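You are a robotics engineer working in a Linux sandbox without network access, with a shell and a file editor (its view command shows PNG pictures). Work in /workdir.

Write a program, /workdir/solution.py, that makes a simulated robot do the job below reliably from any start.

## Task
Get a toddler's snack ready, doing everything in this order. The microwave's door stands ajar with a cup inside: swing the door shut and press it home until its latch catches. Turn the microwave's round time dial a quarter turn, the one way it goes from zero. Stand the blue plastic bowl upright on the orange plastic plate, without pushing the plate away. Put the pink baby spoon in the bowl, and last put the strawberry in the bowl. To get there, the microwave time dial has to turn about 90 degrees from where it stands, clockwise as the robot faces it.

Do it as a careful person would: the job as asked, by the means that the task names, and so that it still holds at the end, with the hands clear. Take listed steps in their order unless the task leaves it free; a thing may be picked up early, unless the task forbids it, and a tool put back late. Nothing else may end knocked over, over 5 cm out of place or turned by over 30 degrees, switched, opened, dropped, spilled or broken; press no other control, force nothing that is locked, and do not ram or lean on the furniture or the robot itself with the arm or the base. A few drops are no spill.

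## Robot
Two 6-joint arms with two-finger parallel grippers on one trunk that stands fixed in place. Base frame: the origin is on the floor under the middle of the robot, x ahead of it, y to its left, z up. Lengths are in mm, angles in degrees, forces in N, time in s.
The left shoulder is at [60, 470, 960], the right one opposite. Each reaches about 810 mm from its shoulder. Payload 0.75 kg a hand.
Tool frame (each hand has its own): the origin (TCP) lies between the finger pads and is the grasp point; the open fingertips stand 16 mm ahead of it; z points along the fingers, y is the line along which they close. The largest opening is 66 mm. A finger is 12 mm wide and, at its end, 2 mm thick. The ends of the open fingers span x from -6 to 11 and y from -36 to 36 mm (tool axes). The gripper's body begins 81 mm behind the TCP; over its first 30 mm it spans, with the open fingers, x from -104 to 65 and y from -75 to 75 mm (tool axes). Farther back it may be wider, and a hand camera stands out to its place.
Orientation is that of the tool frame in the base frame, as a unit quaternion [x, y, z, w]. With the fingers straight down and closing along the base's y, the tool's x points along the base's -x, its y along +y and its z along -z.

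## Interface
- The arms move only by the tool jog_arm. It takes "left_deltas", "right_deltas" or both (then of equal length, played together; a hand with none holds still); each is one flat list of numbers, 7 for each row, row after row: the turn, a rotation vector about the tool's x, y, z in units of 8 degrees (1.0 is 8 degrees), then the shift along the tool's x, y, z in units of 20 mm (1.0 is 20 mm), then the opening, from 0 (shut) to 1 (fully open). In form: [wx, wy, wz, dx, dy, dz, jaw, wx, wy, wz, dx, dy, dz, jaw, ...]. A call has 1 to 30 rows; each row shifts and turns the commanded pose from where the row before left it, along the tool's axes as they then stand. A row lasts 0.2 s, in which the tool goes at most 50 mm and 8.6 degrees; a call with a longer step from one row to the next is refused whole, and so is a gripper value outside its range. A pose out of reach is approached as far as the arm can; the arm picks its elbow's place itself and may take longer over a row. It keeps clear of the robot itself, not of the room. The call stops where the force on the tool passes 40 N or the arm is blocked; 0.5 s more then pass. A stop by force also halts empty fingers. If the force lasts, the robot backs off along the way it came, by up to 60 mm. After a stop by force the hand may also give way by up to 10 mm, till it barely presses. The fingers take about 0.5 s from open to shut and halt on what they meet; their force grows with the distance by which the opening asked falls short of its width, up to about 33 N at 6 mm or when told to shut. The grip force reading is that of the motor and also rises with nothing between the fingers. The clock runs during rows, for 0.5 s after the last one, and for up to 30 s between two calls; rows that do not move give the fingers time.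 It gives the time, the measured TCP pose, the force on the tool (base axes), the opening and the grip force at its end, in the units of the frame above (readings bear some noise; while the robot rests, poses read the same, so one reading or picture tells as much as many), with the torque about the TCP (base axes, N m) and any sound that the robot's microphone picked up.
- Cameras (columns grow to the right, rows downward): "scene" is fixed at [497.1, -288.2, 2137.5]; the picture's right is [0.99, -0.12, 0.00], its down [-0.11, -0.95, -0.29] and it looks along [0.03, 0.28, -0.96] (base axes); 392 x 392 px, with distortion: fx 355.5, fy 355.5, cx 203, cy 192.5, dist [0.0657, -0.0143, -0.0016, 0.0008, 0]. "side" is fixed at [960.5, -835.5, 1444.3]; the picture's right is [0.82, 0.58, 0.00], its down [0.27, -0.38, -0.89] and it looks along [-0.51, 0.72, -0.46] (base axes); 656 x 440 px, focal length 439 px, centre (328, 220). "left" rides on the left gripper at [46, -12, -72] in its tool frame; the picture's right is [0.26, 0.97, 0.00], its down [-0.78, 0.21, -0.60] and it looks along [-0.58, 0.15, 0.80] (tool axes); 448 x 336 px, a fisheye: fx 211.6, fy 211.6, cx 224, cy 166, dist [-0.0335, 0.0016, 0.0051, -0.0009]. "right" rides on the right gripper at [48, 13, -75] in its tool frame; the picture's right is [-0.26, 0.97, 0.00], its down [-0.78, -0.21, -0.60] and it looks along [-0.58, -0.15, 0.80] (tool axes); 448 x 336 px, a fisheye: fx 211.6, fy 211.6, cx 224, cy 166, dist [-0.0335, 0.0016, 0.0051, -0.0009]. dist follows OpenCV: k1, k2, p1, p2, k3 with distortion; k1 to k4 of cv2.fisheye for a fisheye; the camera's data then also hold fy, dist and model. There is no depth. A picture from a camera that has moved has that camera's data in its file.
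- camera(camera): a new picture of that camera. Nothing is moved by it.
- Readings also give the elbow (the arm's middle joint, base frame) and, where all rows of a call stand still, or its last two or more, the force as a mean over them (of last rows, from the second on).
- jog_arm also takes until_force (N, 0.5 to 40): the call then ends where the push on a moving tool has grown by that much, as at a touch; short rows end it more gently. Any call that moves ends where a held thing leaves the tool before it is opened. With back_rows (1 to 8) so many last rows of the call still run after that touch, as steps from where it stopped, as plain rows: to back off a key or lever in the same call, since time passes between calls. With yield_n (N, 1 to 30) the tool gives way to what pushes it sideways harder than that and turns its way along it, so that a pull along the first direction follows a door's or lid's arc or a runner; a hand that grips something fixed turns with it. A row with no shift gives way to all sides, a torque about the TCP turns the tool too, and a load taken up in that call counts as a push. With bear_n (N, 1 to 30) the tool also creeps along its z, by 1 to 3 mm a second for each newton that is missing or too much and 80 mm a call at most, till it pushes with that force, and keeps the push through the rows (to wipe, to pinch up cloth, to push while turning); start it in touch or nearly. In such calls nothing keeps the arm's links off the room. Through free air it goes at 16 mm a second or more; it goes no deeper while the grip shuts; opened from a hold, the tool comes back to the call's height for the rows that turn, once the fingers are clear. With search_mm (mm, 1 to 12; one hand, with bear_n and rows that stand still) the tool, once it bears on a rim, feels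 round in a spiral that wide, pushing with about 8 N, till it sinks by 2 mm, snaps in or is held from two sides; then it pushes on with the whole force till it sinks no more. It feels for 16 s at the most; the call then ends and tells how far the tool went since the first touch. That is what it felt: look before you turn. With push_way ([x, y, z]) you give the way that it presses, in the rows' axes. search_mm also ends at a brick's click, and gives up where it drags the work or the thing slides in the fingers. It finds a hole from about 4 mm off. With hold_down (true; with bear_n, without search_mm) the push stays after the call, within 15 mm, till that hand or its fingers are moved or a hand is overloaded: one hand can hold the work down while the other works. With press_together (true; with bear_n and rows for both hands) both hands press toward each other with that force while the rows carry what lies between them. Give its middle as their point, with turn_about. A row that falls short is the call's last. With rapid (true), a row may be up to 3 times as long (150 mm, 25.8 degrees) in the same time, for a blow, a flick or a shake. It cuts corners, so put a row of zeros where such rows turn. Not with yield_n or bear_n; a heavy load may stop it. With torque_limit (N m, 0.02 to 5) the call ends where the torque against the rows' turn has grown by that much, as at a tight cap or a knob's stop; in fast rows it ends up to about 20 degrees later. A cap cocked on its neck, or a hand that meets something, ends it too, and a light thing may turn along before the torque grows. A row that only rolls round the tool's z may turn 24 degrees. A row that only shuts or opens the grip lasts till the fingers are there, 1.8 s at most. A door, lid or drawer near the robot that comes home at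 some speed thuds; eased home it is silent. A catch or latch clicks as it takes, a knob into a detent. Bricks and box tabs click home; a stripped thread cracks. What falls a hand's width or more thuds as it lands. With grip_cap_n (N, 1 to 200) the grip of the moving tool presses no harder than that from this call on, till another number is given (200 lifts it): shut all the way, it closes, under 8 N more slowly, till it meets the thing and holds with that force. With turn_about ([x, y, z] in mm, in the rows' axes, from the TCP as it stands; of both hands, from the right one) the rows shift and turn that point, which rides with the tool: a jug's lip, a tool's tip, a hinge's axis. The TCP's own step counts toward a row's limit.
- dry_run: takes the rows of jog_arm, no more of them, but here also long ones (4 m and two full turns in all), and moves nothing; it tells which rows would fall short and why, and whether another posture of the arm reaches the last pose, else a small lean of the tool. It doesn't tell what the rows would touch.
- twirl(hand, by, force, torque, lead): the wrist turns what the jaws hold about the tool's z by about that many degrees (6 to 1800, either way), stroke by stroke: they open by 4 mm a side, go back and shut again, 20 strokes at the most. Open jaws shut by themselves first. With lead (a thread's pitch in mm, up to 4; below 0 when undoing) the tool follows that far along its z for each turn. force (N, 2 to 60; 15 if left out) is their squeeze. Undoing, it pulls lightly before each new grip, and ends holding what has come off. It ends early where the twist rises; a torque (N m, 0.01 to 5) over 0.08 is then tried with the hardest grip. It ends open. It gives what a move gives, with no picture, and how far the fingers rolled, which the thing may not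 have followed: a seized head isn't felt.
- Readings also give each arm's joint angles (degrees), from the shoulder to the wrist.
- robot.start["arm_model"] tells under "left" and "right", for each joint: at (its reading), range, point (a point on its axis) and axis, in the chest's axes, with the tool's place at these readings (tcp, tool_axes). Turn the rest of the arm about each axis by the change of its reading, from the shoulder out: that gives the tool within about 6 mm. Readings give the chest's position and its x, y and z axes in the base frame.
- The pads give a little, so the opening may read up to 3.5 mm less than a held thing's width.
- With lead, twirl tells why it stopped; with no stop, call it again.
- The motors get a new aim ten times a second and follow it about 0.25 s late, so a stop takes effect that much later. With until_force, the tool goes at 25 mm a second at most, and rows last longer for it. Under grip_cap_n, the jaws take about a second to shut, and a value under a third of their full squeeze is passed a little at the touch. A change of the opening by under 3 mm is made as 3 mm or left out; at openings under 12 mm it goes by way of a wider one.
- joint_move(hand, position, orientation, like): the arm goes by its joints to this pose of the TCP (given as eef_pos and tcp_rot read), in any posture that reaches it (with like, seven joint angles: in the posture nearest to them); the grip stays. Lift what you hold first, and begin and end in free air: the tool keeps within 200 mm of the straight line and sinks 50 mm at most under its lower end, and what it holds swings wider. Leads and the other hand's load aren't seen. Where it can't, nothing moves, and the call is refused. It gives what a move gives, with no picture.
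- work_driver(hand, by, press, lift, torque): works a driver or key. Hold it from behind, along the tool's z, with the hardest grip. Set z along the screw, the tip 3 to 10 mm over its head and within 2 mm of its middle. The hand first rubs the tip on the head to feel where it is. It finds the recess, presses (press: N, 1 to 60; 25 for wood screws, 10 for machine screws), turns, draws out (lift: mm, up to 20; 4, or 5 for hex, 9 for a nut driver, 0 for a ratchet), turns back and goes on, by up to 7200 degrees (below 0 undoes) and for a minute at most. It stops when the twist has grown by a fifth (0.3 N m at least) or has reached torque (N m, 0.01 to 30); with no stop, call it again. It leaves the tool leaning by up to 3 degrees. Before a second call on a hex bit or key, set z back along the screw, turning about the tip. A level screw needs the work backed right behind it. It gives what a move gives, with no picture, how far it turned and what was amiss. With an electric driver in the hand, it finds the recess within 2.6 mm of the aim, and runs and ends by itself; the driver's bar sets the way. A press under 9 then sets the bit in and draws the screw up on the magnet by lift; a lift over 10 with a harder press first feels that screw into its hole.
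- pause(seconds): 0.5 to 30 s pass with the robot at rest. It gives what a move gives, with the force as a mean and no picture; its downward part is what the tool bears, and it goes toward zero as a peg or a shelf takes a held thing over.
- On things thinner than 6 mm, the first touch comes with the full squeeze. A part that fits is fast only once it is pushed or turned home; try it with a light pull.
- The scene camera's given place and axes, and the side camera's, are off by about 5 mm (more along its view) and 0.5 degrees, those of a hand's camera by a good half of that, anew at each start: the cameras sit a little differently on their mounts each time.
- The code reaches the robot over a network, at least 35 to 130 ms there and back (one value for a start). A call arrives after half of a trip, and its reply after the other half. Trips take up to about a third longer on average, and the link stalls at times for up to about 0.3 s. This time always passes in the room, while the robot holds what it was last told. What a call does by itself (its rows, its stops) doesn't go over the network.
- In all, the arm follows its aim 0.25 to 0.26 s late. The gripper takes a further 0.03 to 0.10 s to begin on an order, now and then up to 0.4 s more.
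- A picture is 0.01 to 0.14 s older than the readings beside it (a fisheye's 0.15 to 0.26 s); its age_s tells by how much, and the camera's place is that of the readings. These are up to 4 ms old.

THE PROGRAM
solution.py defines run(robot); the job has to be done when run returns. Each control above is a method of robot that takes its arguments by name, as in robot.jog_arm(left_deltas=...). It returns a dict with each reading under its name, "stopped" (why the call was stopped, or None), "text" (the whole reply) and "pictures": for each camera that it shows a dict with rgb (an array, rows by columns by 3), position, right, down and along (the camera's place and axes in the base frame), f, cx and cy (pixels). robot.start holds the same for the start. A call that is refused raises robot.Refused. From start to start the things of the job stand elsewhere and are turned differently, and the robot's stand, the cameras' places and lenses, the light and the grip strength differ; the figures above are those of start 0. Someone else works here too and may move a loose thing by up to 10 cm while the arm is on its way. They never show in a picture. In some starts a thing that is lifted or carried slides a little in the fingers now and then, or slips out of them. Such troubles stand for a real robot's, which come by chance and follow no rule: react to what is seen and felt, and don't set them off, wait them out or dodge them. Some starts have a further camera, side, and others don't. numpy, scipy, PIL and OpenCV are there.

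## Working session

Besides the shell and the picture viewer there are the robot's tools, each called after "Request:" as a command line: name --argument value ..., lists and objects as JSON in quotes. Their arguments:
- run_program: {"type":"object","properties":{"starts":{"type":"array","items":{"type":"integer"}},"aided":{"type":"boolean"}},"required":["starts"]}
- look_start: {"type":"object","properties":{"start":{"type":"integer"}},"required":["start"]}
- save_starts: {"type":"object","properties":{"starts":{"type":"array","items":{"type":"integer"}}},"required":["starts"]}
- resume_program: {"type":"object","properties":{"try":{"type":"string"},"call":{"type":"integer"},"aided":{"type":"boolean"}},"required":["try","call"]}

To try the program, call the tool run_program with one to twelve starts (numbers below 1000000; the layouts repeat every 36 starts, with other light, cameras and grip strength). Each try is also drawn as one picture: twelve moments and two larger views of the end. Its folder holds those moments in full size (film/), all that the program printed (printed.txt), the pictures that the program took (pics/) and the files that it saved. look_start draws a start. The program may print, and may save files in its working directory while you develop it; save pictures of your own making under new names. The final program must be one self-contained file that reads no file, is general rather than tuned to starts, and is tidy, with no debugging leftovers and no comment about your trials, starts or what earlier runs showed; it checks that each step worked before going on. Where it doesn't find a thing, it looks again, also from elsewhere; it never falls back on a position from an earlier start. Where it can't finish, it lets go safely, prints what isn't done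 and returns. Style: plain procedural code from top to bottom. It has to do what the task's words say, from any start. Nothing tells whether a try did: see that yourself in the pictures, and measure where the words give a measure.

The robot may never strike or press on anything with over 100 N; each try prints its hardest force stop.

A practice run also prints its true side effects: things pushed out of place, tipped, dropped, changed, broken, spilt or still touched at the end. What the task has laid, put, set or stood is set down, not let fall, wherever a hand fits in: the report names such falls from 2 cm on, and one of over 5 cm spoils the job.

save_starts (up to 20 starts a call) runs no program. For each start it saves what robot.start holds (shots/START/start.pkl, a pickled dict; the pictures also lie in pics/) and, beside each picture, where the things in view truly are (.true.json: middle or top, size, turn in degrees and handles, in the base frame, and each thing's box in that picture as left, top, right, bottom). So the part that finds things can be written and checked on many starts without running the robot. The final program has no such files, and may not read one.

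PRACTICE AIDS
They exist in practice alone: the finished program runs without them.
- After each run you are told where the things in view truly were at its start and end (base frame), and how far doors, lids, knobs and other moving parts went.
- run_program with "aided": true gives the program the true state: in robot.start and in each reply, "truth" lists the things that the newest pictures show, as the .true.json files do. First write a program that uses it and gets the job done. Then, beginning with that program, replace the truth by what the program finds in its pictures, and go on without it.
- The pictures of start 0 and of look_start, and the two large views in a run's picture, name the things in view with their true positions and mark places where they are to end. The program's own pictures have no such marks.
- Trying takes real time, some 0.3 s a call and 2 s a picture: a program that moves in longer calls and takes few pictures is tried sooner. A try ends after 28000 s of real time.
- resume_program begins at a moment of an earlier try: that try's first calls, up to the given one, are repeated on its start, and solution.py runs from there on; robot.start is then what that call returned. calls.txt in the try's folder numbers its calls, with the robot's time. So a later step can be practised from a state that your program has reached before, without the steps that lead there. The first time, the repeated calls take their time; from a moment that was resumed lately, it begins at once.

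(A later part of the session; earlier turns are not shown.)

View /workdir/pics/m.png

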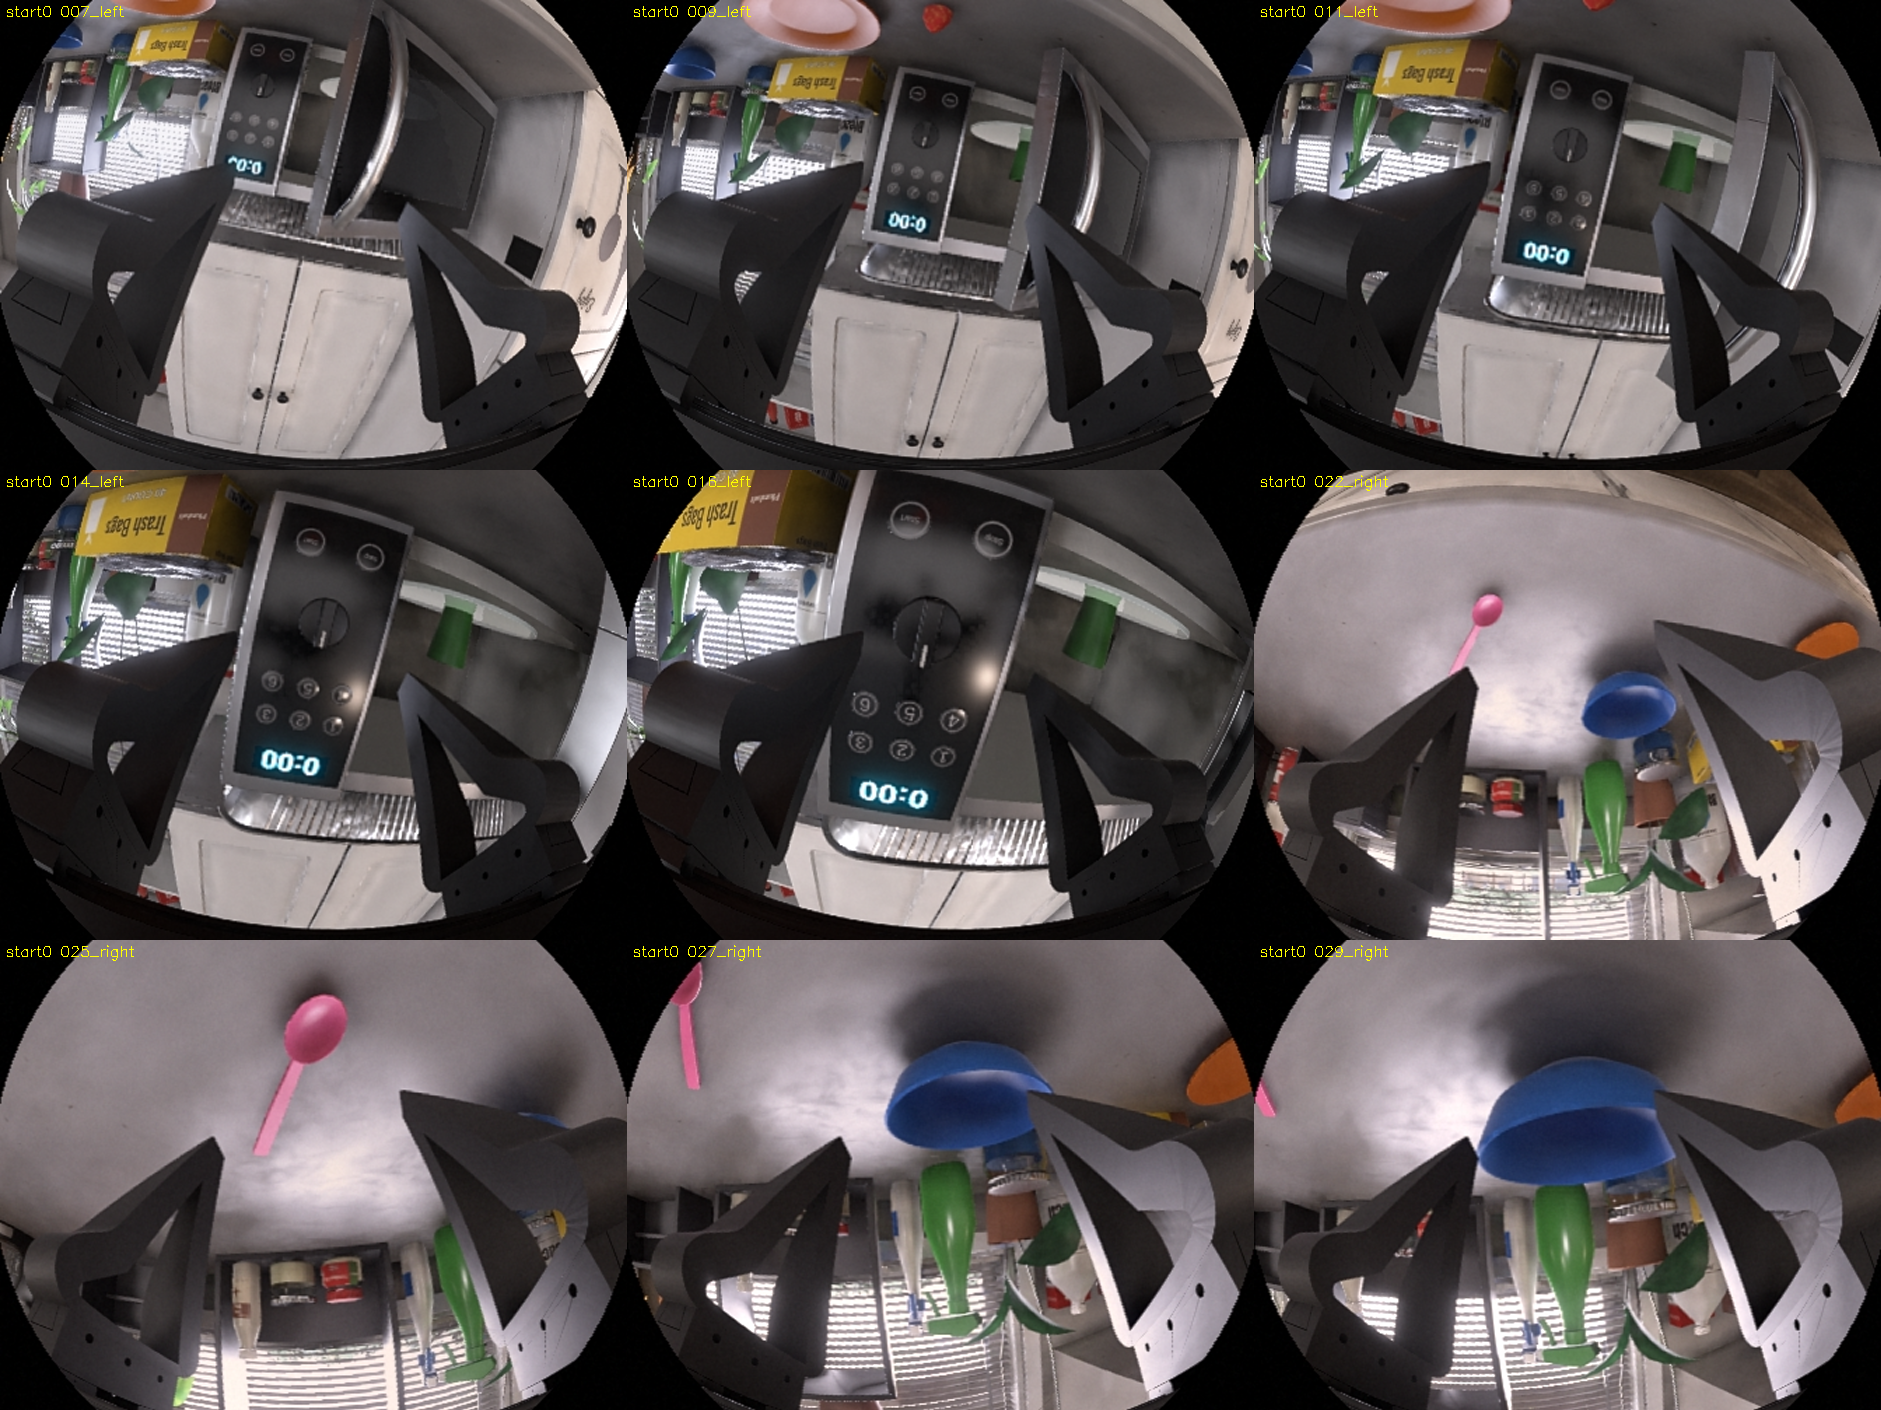

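```bash
cd /workdir; python3 -c "
import cv2,numpy as np
a=cv2.imread('runs/003_start0/pics/016_left.png')[10:260,130:310][::-1,::-1]
b=cv2.imread('runs/003_start0/pics/014_left.png')[0:250,140:320][::-1,::-1]
g=lambda x:cv2.resize(((x/255.)**0.6*255).astype('uint8'),None,fx=4,fy=4,interpolation=cv2.INTER_CUBIC)
cv2.imwrite('pics/m.png',np.hstack([g(a),g(b)]))
"; python3 - <<'E'
import pickle
L=pickle.load(open('/workdir/runs/003_start0/log.pkl','rb'))
T={}
for t,r in L:
    for x in r.get('truth',[]): T[x['name']+str('top' in x)]=x
for k,v in T.items(): print({a:b for a,b in v.items() if a in('name','centre','size','yaw','foot_top_z','top')})
E
```

```text
{'name': 'microwave door', 'centre': [667.0, 506.0, 1067.0]}
{'name': 'microwave time dial', 'centre': [748.0, 250.0, 1033.0]}
{'name': 'plastic bowl', 'centre': [732.0, -220.0, 938.0], 'size': [120.0, 114.0, 46.0], 'yaw': 7.0, 'foot_top_z': [915.0, 961.0]}
{'name': 'plastic plate', 'centre': [623.0, 79.0, 926.0], 'size': [180.0, 171.0, 22.0], 'yaw': -69.0, 'foot_top_z': [915.0, 937.0]}
{'name': 'baby spoon', 'centre': [662.0, -410.0, 919.0], 'size': [28.0, 140.0, 8.0], 'yaw': 64.0, 'foot_top_z': [915.0, 923.0]}
{'name': 'plastic bowl', 'top': [732.0, -220.0, 920.0], 'size': [51.0, 51.0], 'yaw': 7.0}
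{'name': 'strawberry', 'centre': [590.0, 230.0, 931.0], 'size': [30.0, 30.0, 33.0], 'yaw': -90.0, 'foot_top_z': [915.0, 948.0]}
{'name': 'corner cupboard middle door', 'centre': [547.0, 929.0, 1112.0]}
{'name': 'microwave 1 minute key', 'centre': [757.0, 280.0, 1120.0]}
{'name': 'microwave 4 minute key', 'centre': [757.0, 280.0, 1090.0]}
{'name': 'microwave 2 minute key', 'centre': [757.0, 250.0, 1120.0]}
{'name': 'microwave 5 minute key', 'centre': [757.0, 250.0, 1090.0]}
{'name': 'microwave 3 minute key', 'centre': [757.0, 220.0, 1120.0]}
{'name': 'microwave 6 minute key', 'centre': [757.0, 220.0, 1090.0]}
{'name': 'microwave stop key', 'centre': [757.0, 275.0, 970.0]}
{'name': 'microwave start key', 'centre': [757.0, 224.0, 970.0]}
{'name': 'folded trash bag', 'centre': [833.0, 60.0, 1006.0], 'size': [210.0, 100.0, 22.0], 'yaw': -76.0, 'foot_top_z': [995.0, 1017.0]}
{'name': 'jar candle', 'centre': [875.0, -122.0, 948.0], 'size': [80.0, 80.0, 66.0], 'yaw': -90.0, 'foot_top_z': [915.0, 981.0]}
{'name': 'window cabinet drawer', 'centre': [740.0, -528.0, 762.0]}
{'name': 'spray bottle', 'centre': [991.0, -199.0, 1045.0], 'size': [103.0, 51.0, 260.0], 'yaw': 125.0, 'foot_top_z': [915.0, 1175.0]}
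{'name': 'trash bag box', 'centre': [835.0, 50.0, 955.0], 'size': [200.0, 95.0, 80.0], 'yaw': -76.0, 'foot_top_z': [915.0, 995.0]}
```

View /workdir/pics/m.png

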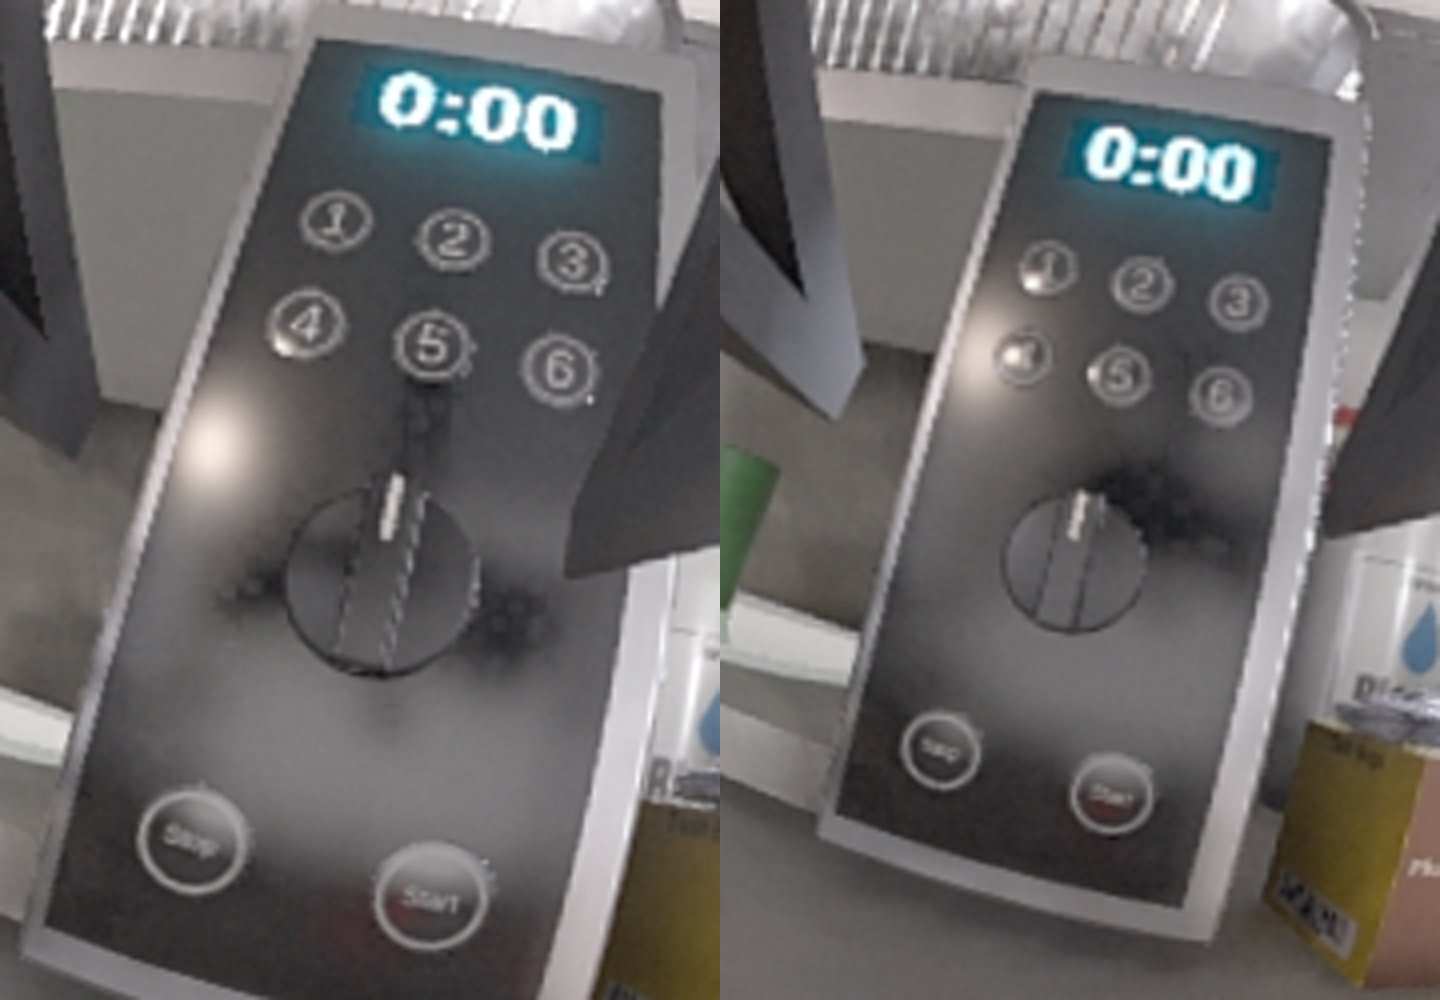

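View /workdir/runs/003_start0/film.png

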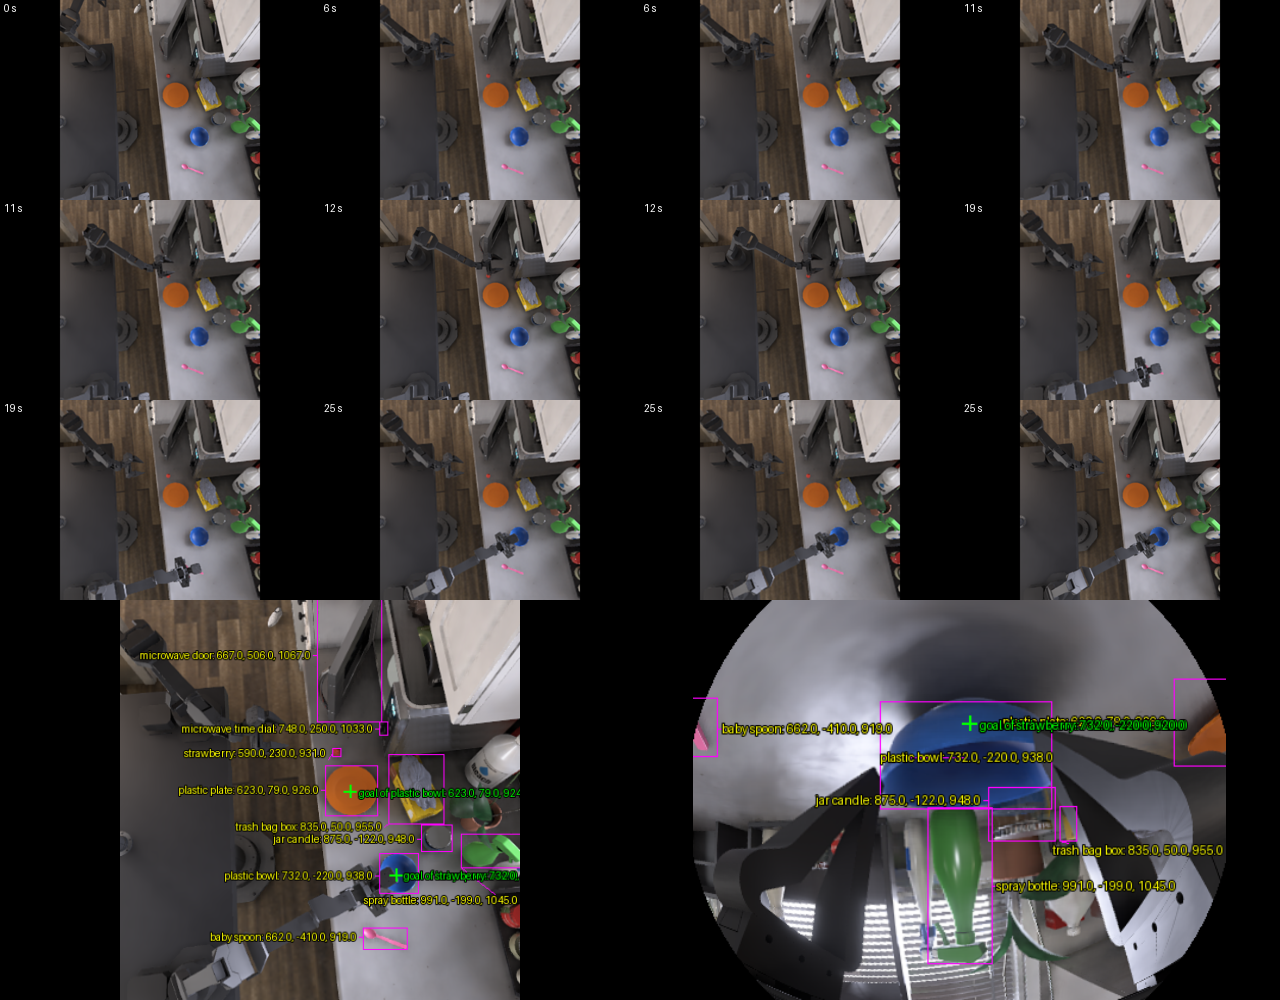

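```bash
cd /workdir; cat > dev.py <<'E'
import json,cv2,numpy as np,pickle,glob,os
from scipy.spatial.transform import Rotation as Rot
from scipy.optimize import least_squares
np.set_printoptions(precision=1,suppress=True,linewidth=200)
def load(f):
    d=json.load(open(f[:-4]+'.json'))
    for k in('position','right','down','along','dist'):
        if k in d: d[k]=np.array(d[k],float)
    d['rgb']=cv2.imread(f)[:,:,::-1].copy(); return d
def axes(p): return np.array([p['right'],p['down'],p['along']]).T
def project(p,P,pos=None,R=None):
    pos=p['position'] if pos is None else pos; R=axes(p) if R is None else R
    q=(np.asarray(P,float)-pos)@R
    d=p.get('dist',np.zeros(5))
    if p.get('model')=='fisheye':
        r=np.hypot(q[...,0],q[...,1])+1e-9; t=np.arctan2(r,q[...,2])
        s=t*(1+d[0]*t**2+d[1]*t**4+d[2]*t**6+d[3]*t**8)/r
        x,y=q[...,0]*s,q[...,1]*s
    else:
        a,b=q[...,0]/q[...,2],q[...,1]/q[...,2]; r=a*a+b*b; s=1+d[0]*r+d[1]*r*r+d[4]*r**3
        x=a*s+2*d[2]*a*b+d[3]*(r+2*a*a); y=b*s+d[2]*(r+2*b*b)+2*d[3]*a*b
    return np.stack([p['cx']+p['f']*x,p['cy']+p.get('fy',p['f'])*y],-1)
def warp(p,P,pos=None,R=None):
    uv=project(p,P,pos,R).astype('float32')
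    return cv2.remap(p['rgb'],uv[...,0],uv[...,1],cv2.INTER_CUBIC)
E
cat > t1.py <<'E'
from dev import *
K=np.array([[30,87],[0,87],[-30,87],[30,57],[0,57],[-30,57],[25.5,-63],[-25.5,-63]],float)
D=np.array([755.,250,1033])
KP=np.c_[np.zeros(8),K]+D
Y,Z=np.meshgrid(np.arange(90,-90,-.5),np.arange(170,-120,-.5))
G=np.stack([0*Y,Y,Z],-1)+D
def ring(r):
    y,x=np.mgrid[-32:33,-32:33]*.5; q=np.hypot(x,y)
    k=np.exp(-(q-r)**2/2)-.5*np.exp(-(q-r-2.2)**2/2)-.5*np.exp(-(q-r+2.2)**2/2); return (k-k.mean()).astype('float32')
ims=[]
for n in('009','011','014','016'):
    p=load(f'runs/003_start0/pics/{n}_left.png'); pos=p['position'];R=axes(p)
    for it in range(3):
        im=warp(p,G,pos,R); g=np.log(im.mean(2).astype('float32')+15)
        a=cv2.filter2D(g,-1,ring(8.3));b=cv2.filter2D(g,-1,ring(10))
        idx=np.c_[(170-K[:,1])*2,(90-K[:,0])*2].astype(int)
        if it==0:
            S=sum(np.roll(a if i<6 else b,(290-idx[i,0],180-idx[i,1]),(0,1)) for i in range(8)); S=S[230:350,120:240]
            o=np.array(np.unravel_index(S.argmax(),S.shape))-60; ims.append(im)
        else: o=0
        pts=[]
        for i in range(8):
            c=idx[i]+o; w=(a if i<6 else b)[c[0]-10:c[0]+11,c[1]-10:c[1]+11]; m=np.array(np.unravel_index(w.argmax(),w.shape))-10+c
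            pts.append(G[m[0],m[1]])
        uv=project(p,np.array(pts),pos,R)
        f=lambda x:np.r_[(project(p,KP,p['position']+x[:3],Rot.from_rotvec(np.radians(x[3:])).as_matrix()@axes(p))-uv).ravel()/.3,x[:3]/30,x[3:]/10]
        s=least_squares(f,np.zeros(6)); x=s.x; pos=p['position']+x[:3];R=Rot.from_rotvec(np.radians(x[3:])).as_matrix()@axes(p)
    sd=np.sqrt(np.diag(np.linalg.inv(s.jac.T@s.jac)))
    tcp_c=axes(p).T@0*0 if 0 else None
    t=np.array([[0.26,0.97,0],[-.78,.21,-.6],[-.58,.15,.8]])@-np.array([46,-12,-72.])
    print(n,p['position'],x,'sd',sd,'rms',s.fun[:16].std()*.3,'tcp err',pos+R@t-p['position']-axes(p)@t)
    ims.append(warp(p,G,pos,R))
cv2.imwrite('pics/m.png',((np.hstack([ims[i] for i in(0,1,3,5,7)])[:,:,::-1]/255.)**.6*255).astype('uint8'))
E
python3 t1.py
```

```text
009 [ 332.7  240.4 1103.6] [-16.    1.4  -3.2   0.4   1.4  -0.8] sd [ 3.4 19.4 12.7  0.2  1.6  2.5] rms 0.11384251729955906 tcp err [-15.6   0.2  -5.2]
011 [ 432.4  219.  1056. ] [-16.9  -2.3  -0.4   0.1   2.1   0.4] sd [ 1.7 11.   8.1  0.2  1.3  1.9] rms 0.07983091412709535 tcp err [-16.3  -1.9  -3.4]
014 [ 534.4  217.8 1027.6] [  1.6 -18.5  -1.6   0.2   1.1   5.5] sd [0.9 2.9 2.8 0.1 0.6 0.8] rms 1.5064789327262882 tcp err [  0.5 -10.8  -3. ]
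016 [ 596.9  238.  1010.6] [  8.9 -15.  -28.6   1.3  -7.7  -3.3] sd [0.7 1.1 1.  0.1 0.3 0.4] rms 2.540495151526807 tcp err [  4.4 -20.3 -18.1]
```

View /workdir/pics/m.png

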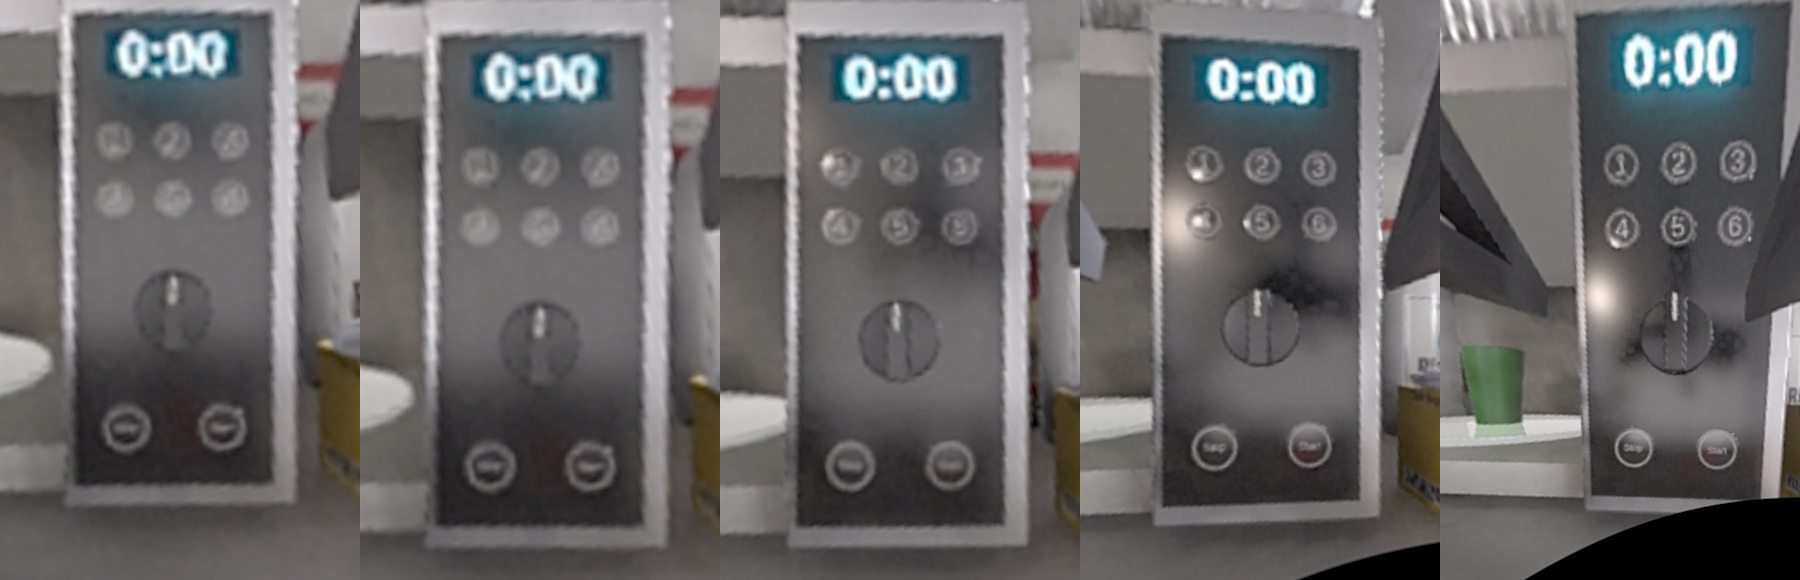

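```bash
cd /workdir; python3 - <<'E'
s=open('t1.py').read()
s=s.replace("""    for it in range(3):
""","""    best=[]
    idx=np.c_[(170-K[:,1])*2,(90-K[:,0])*2].astype(int)
    for dx in range(-30,31,4):
        im=warp(p,G,pos+[dx,0,0],R); g=np.log(im.mean(2).astype('float32')+15)
        a=cv2.filter2D(g,-1,ring(8.3));b=cv2.filter2D(g,-1,ring(10))
        S=sum(np.roll(a if i<6 else b,(290-idx[i,0],180-idx[i,1]),(0,1)) for i in range(8)); best.append((S[230:350,120:240].max(),dx))
    pos=pos+[max(best)[1],0,0]
    for it in range(3):
""")
open('t1.py','w').write(s)
E
python3 t1.py
```

```text
009 [ 332.7  240.4 1103.6] [-15.3   6.6  -0.9   0.4   1.7  -1.4] sd [ 3.4 19.3 12.5  0.2  1.6  2.5] rms 0.10330235464453871 tcp err [-14.7   4.4  -3.4]
011 [ 432.4  219.  1056. ] [-16.4  -6.3   1.7   0.1   2.4   1. ] sd [ 1.8 10.9  8.   0.2  1.3  1.8] rms 0.12626349375456722 tcp err [-15.9  -4.8  -1.8]
014 [ 534.4  217.8 1027.6] [-14.7 -18.1  -0.2   0.    2.6   4.8] sd [1.  3.6 3.3 0.2 0.7 0.9] rms 0.9042256630909293 tcp err [-15.  -11.3  -3.9]
016 [ 596.9  238.  1010.6] [-16.5   2.4  -5.9   0.1   2.    0. ] sd [0.6 1.7 1.5 0.1 0.5 0.5] rms 0.16460687202367552 tcp err [-15.4   2.4  -8.8]
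```

```bash
cd /workdir; cat > mot.py <<'E'
import numpy as np, pickle
from scipy.spatial.transform import Rotation as Rot
S={}
LOG=[]
DOWN=np.diag([-1.,1,-1])
def rot(v): return Rot.from_rotvec(np.asarray(v,float),degrees=True).as_matrix()
def rotvec(R): return Rot.from_matrix(R).as_rotvec(degrees=True)
def pose(h): r=S['r']; return np.array(r[h+'_eef_pos'],float), Rot.from_quat(r[h+'_tcp_rot']).as_matrix()
def frame(tilt,az,roll=0): return rot([0,0,az])@rot([0,180-tilt,0])@rot([0,0,roll])
def split(h,p,R):
    z=R[:,2]; ax=np.cross([0,0,-1],z); s=np.linalg.norm(ax)
    lean=ax/max(s,1e-9)*np.degrees(np.arctan2(s,-z[2]))
    spin=rotvec(rot(lean).T@R@DOWN)[2]
    w=p-200*z-[60,470 if h=='left' else -470,960]; az=np.degrees(np.arctan2(w[1],w[0]))
    return np.r_[p,lean,az+(spin-az+180)%360-180]
def go(h,p,R=None,jaw=None,step=30,turn=7,rest=2,**k):
    p0,R0=pose(h); R=R0 if R is None else R; p=np.array(p,float)
    if jaw is not None: S[h]=jaw
    a,b=split(h,p0,R0),split(h,p,R)
    n=int(max(1,np.ceil(np.linalg.norm(p-p0)/step),np.ceil((np.linalg.norm((b-a)[3:6])+abs(b[6]-a[6]))/turn)))
    rows=[];q,Q=p0,R0
    for i in range(1,n+1):
        c=a+(b-a)*i/n; C=rot(c[3:6])@rot([0,0,c[6]])@DOWN
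        rows.append([*(rotvec(Q.T@C)/8),*(Q.T@(c[:3]-q)/20),S[h]/66]); q,Q=c[:3],C
    rows+=[[0]*6+[S[h]/66]]*rest
    for i in range(0,len(rows),30):
        r=S['robot'].jog_arm(**{h+'_deltas':[float(x) for row in rows[i:i+30] for x in row]},**k); S['r']=r
        extra=[l for l in r['text'].split('\n') if not l.startswith(('left_','right_','chest','time_s','left joints','right joints','truth'))]
        q,Q=pose(h)
        print(h,'t',r['time_s'],'p',q,'err',(q-p).round(1),'rot',rotvec(Q@R.T).round(1),'F',r[h+'_contact_force'],'w',r[h+'_width'],r[h+'_grip_force'],'J',[round(x) for x in r[h+'_joint angles']],r['stopped'],[e[:200] for e in extra])
        if r['stopped']: break
    return r
def reach(h,p,R=None,jaw=None,tol=1.5,**k):
    R=pose(h)[1] if R is None else R
    go(h,p,R,jaw,**k)
    for i in range(3):
        if np.linalg.norm(pose(h)[0]-p)<tol: break
        go(h,p,R)
def snap(c):
    r=S['robot'].camera(camera=c); LOG.append((S['r'],r))
    for t in r.get('truth',[]):
        if 'now' in t and ('time dial' in t['name'] or 'microwave door' in t['name']): print('   ',t['name'],t['now'])
    return r['pictures'][c]
def begin(robot): S.update(robot=robot,r=robot.start,left=66,right=66)
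E
cat mot.py > solution.py; cat >> solution.py <<'E'
def run(robot):
    begin(robot)
    D=np.array([756+15.,250,1033+5]); H=D+[3,431,0]
    go('left',[400,330,1120],frame(65,0)); snap('left')
    def at(a,r,out=16): return H+rot([0,0,-a])@[-2-out,-r,35]
    go('left',at(42,280),frame(75,-25),0); snap('left')
    for a in(35,30,25,20,15,10,6,3,2,1,0,-1,-2,-3):
        r=go('left',at(a,280),frame(75,-25*min(1,max(0,a/30))),step=8)
        if a in(30,20,6,3,2,1,0,-1,-2,-3): snap('left')
        if r['stopped'] or 'click' in r['text']: break
    print(r['text'][:900])
    go('left',at(20,280),frame(75,0),66); snap('left')
    reach('left',D+[-110,0,25],frame(80,0)); snap('left')
    reach('left',D+[-50,45,15],frame(75,-40)); snap('left')
    reach('left',D+[-70,0,10],frame(80,0)); snap('left')
    reach('left',D+[-50,0,5],frame(80,0),30); snap('left')
    reach('left',D+[-30,0,3],frame(80,0),30); snap('left')
    for i in range(5):
        go('left',pose('left')[0]+[3,0,0],step=2); snap('left')
    go('left',pose('left')[0],jaw=0,rest=4); snap('left')
    go('left',pose('left')[0],frame(80,0,45),turn=4); snap('left')
    go('left',pose('left')[0],frame(80,0,90),turn=4); snap('left'); snap('side')
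    go('left',pose('left')[0],jaw=25,rest=4); snap('left')
    go('left',D+[-90,0,25],jaw=66); 
    go('left',D+[-90,0,25],frame(80,0)); snap('left')
    pickle.dump(LOG,open('log.pkl','wb'))
E
```

```text
(no output)
```

Request:
run_program --starts '[0]' --aided true

```text
start 0: the program ran to its end; ended at 80 s after 67 calls; force stops 11, the hardest at 52 N; side effects: none; picture: runs/004_start0/film.png
truly, at the start (base frame, mm): microwave door middle [667.0, 506.0, 1067.0], turned to 30.0 degrees (shut 0.0, open 88.0); microwave time dial middle [748.0, 250.0, 1033.0], turned to 0.0 degrees (shut 0.0, open 240.0); plastic bowl middle [732.0, -220.0, 938.0], turned 7.0 degrees; plastic plate middle [623.0, 79.0, 926.0], turned -69.0 degrees; baby spoon middle [662.0, -410.0, 919.0], turned 64.0 degrees; plastic bowl top [732.0, -220.0, 920.0], turned 7.0 degrees; strawberry middle [590.0, 230.0, 931.0], turned -90.0 degrees; corner cupboard middle door middle [547.0, 929.0, 1112.0], turned to 0.0 degrees (shut 0.0, open 100.0)
truly, at the end (base frame, mm): microwave door middle [767.0, 484.0, 1067.0], turned to 0.0 degrees (shut 0.0, open 88.0); microwave time dial middle [748.0, 250.0, 1033.0], turned to 0.4 degrees (shut 0.0, open 240.0); plastic bowl middle [732.0, -220.0, 938.0], turned 7.0 degrees; plastic plate middle [623.0, 79.0, 926.0], turned -69.0 degrees; baby spoon middle [662.0, -410.0, 919.0], turned 64.0 degrees; plastic bowl top [732.0, -220.0, 920.0], turned 7.0 degrees; strawberry middle [590.0, 230.0, 931.0], turned -90.0 degrees; microwave 4 minute key middle [757.0, 280.0, 1090.0], slid to -0.0 (shut 0.0, open 2.0); microwave 5 minute key middle [757.0, 250.0, 1090.0], slid to -0.0 (shut 0.0, open 2.0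); microwave 6 minute key middle [757.0, 220.0, 1090.0], slid to -0.0 (shut 0.0, open 2.0); microwave 1 minute key middle [757.0, 280.0, 1120.0], slid to -0.0 (shut 0.0, open 2.0); microwave 2 minute key middle [757.0, 250.0, 1120.0], slid to -0.0 (shut 0.0, open 2.0); microwave 3 minute key middle [757.0, 220.0, 1120.0], slid to -0.0 (shut 0.0, open 2.0); microwave stop key middle [757.0, 275.0, 970.0], slid to -0.0 (shut 0.0, open 2.0); microwave start key middle [757.0, 224.0, 970.0], slid to -0.0 (shut 0.0, open 2.0); folded trash bag middle [833.0, 60.0, 1006.0], turned -76.0 degrees
truly, parts that move: microwave door turns from 0 (shut) to 88 (open) degrees: 30 at the start, 0 to 30 on the way, 0 at the end; microwave time dial turns from 0 (shut) to 240 (open) degrees: 0 at the start, 0 to 0.4 on the way, 0.4 at the end; corner cupboard middle door turns from 0 (shut) to 100 (open) degrees: 0 at the start, 0 to 0 on the way, 0 at the end; microwave 1 minute key slides from 0 (shut) to 2 (open) mm: -0 at the start, -0 to -0 on the way, -0 at the end; microwave 4 minute key slides from 0 (shut) to 2 (open) mm: -0 at the start, -0 to -0 on the way, -0 at the end; microwave 2 minute key slides from 0 (shut) to 2 (open) mm: -0 at the start, -0 to -0 on the way, -0 at the end; microwave 5 minute key slides from 0 (shut) to 2 (open) mm: -0 at the start, -0 to -0 on the way, -0 at the end; microwave 6 minute key slides from 0 (shut) to 2 (open) mm: -0 at the start, -0 to -0 on the way, -0 at the end
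sured one ['stops so far: 10, the hardest at 52 N', 'stopped in row 3 (left hand): the force on the tool passed its limit at 40 N (the readings are from after the stop); the commanded pose is now the measured one']
    microwave door 0.0
    microwave time dial 0.4
left t 62.1 p [ 721.6  246.  1040.6] err [-3.   0.   0.2] rot [-0.   0.3  0. ] F [-27.3, 8.7, -0.6] w 28.7 0.1 J [26, 37, 0, 68, 85, -26, -79] None ['stops so far: 10, the hardest at 52 N']
    microwave door 0.0
    microwave time dial 0.4
left t 63.4 p [ 721.6  246.  1040.8] err [-3.   0.   0.2] rot [0.  0.2 0.3] F [-7.5, 1.2, 0.6] w 28.7 0.1 J [26, 37, 0, 68, 86, -26, -80] stopped in row 3 (left hand): the force on the tool passed its limit at 40 N (the readings are from after the stop); the commanded pose is now the measured one ['stops so far: 11, the hardest at 52 N', 'stopped in row 3 (left hand): the force on the tool passed its limit at 40 N (the readings are from after the stop); the commanded pose is now the measured one']
    microwave door 0.0
    microwave time dial 0.4
left t 65.3 p [ 720.9  244.4 1040.6] err [-0.7 -1.6 -0.2] rot [-0.2  0.2 -0.1] F [-3.4, 1.9, -0.3] w 0.0 26.0 J [26, 37, 0, 68, 87, -26, -80] None ['stops so far: 11, the hardest at 52 N']
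    microwave door 0.0
    microwave time dial 0.4
left t 69.0 p [ 721.8  244.2 1043.7] err [ 0.9 -0.2  3.1] rot [-0.  -0.6 -0.2] F [8.0, -2.9, 1.6] w 0.0 25.7 J [26, 37, 0, 69, 77, -26, -116] None ['stops so far: 11, the hardest at 52 N']
    microwave door 0.0
    microwave time dial 0.4
left t 72.5 p [ 721.3  245.8 1040. ] err [-0.5  1.6 -3.7] rot [0.4 0.4 0. ] F [-3.4, 2.2, -0.3] w 0.0 25.5 J [26, 37, 0, 70, 79, -26, -163] None ['stops so far: 11, the hardest at 52 N']
    microwave door 0.0
    microwave time dial 0.4
    microwave door 0.0
    microwave time dial 0.4
left t 74.4 p [ 721.4  245.7 1040.5] err [ 0.1 -0.1  0.5] rot [-0.1 -0.1  0. ] F [0.6, -0.5, 0.1] w 25.1 0.0 J [26, 37, 0, 70, 79, -26, -163] None ['stops so far: 11, the hardest at 52 N']
    microwave door 0.0
    microwave time dial 0.4
left t 75.9 p [ 684.7  249.3 1048.7] err [  3.7  -0.7 -14.3] rot [0.6 1.2 0. ] F [21.9, -10.0, -3.3] w 65.7 0.0 J [27, 30, 0, 80, 76, -28, -160] None ['stops so far: 11, the hardest at 52 N']
left t 79.8 p [ 680.3  250.3 1062.5] err [-0.7  0.3 -0.5] rot [0.4 0.1 0. ] F [18.1, -7.4, -4.6] w 65.7 0.0 J [28, 28, 0, 81, 75, -28, -68] None ['stops so far: 11, the hardest at 52 N']
    microwave door 0.0
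    microwave time dial 0.4
```

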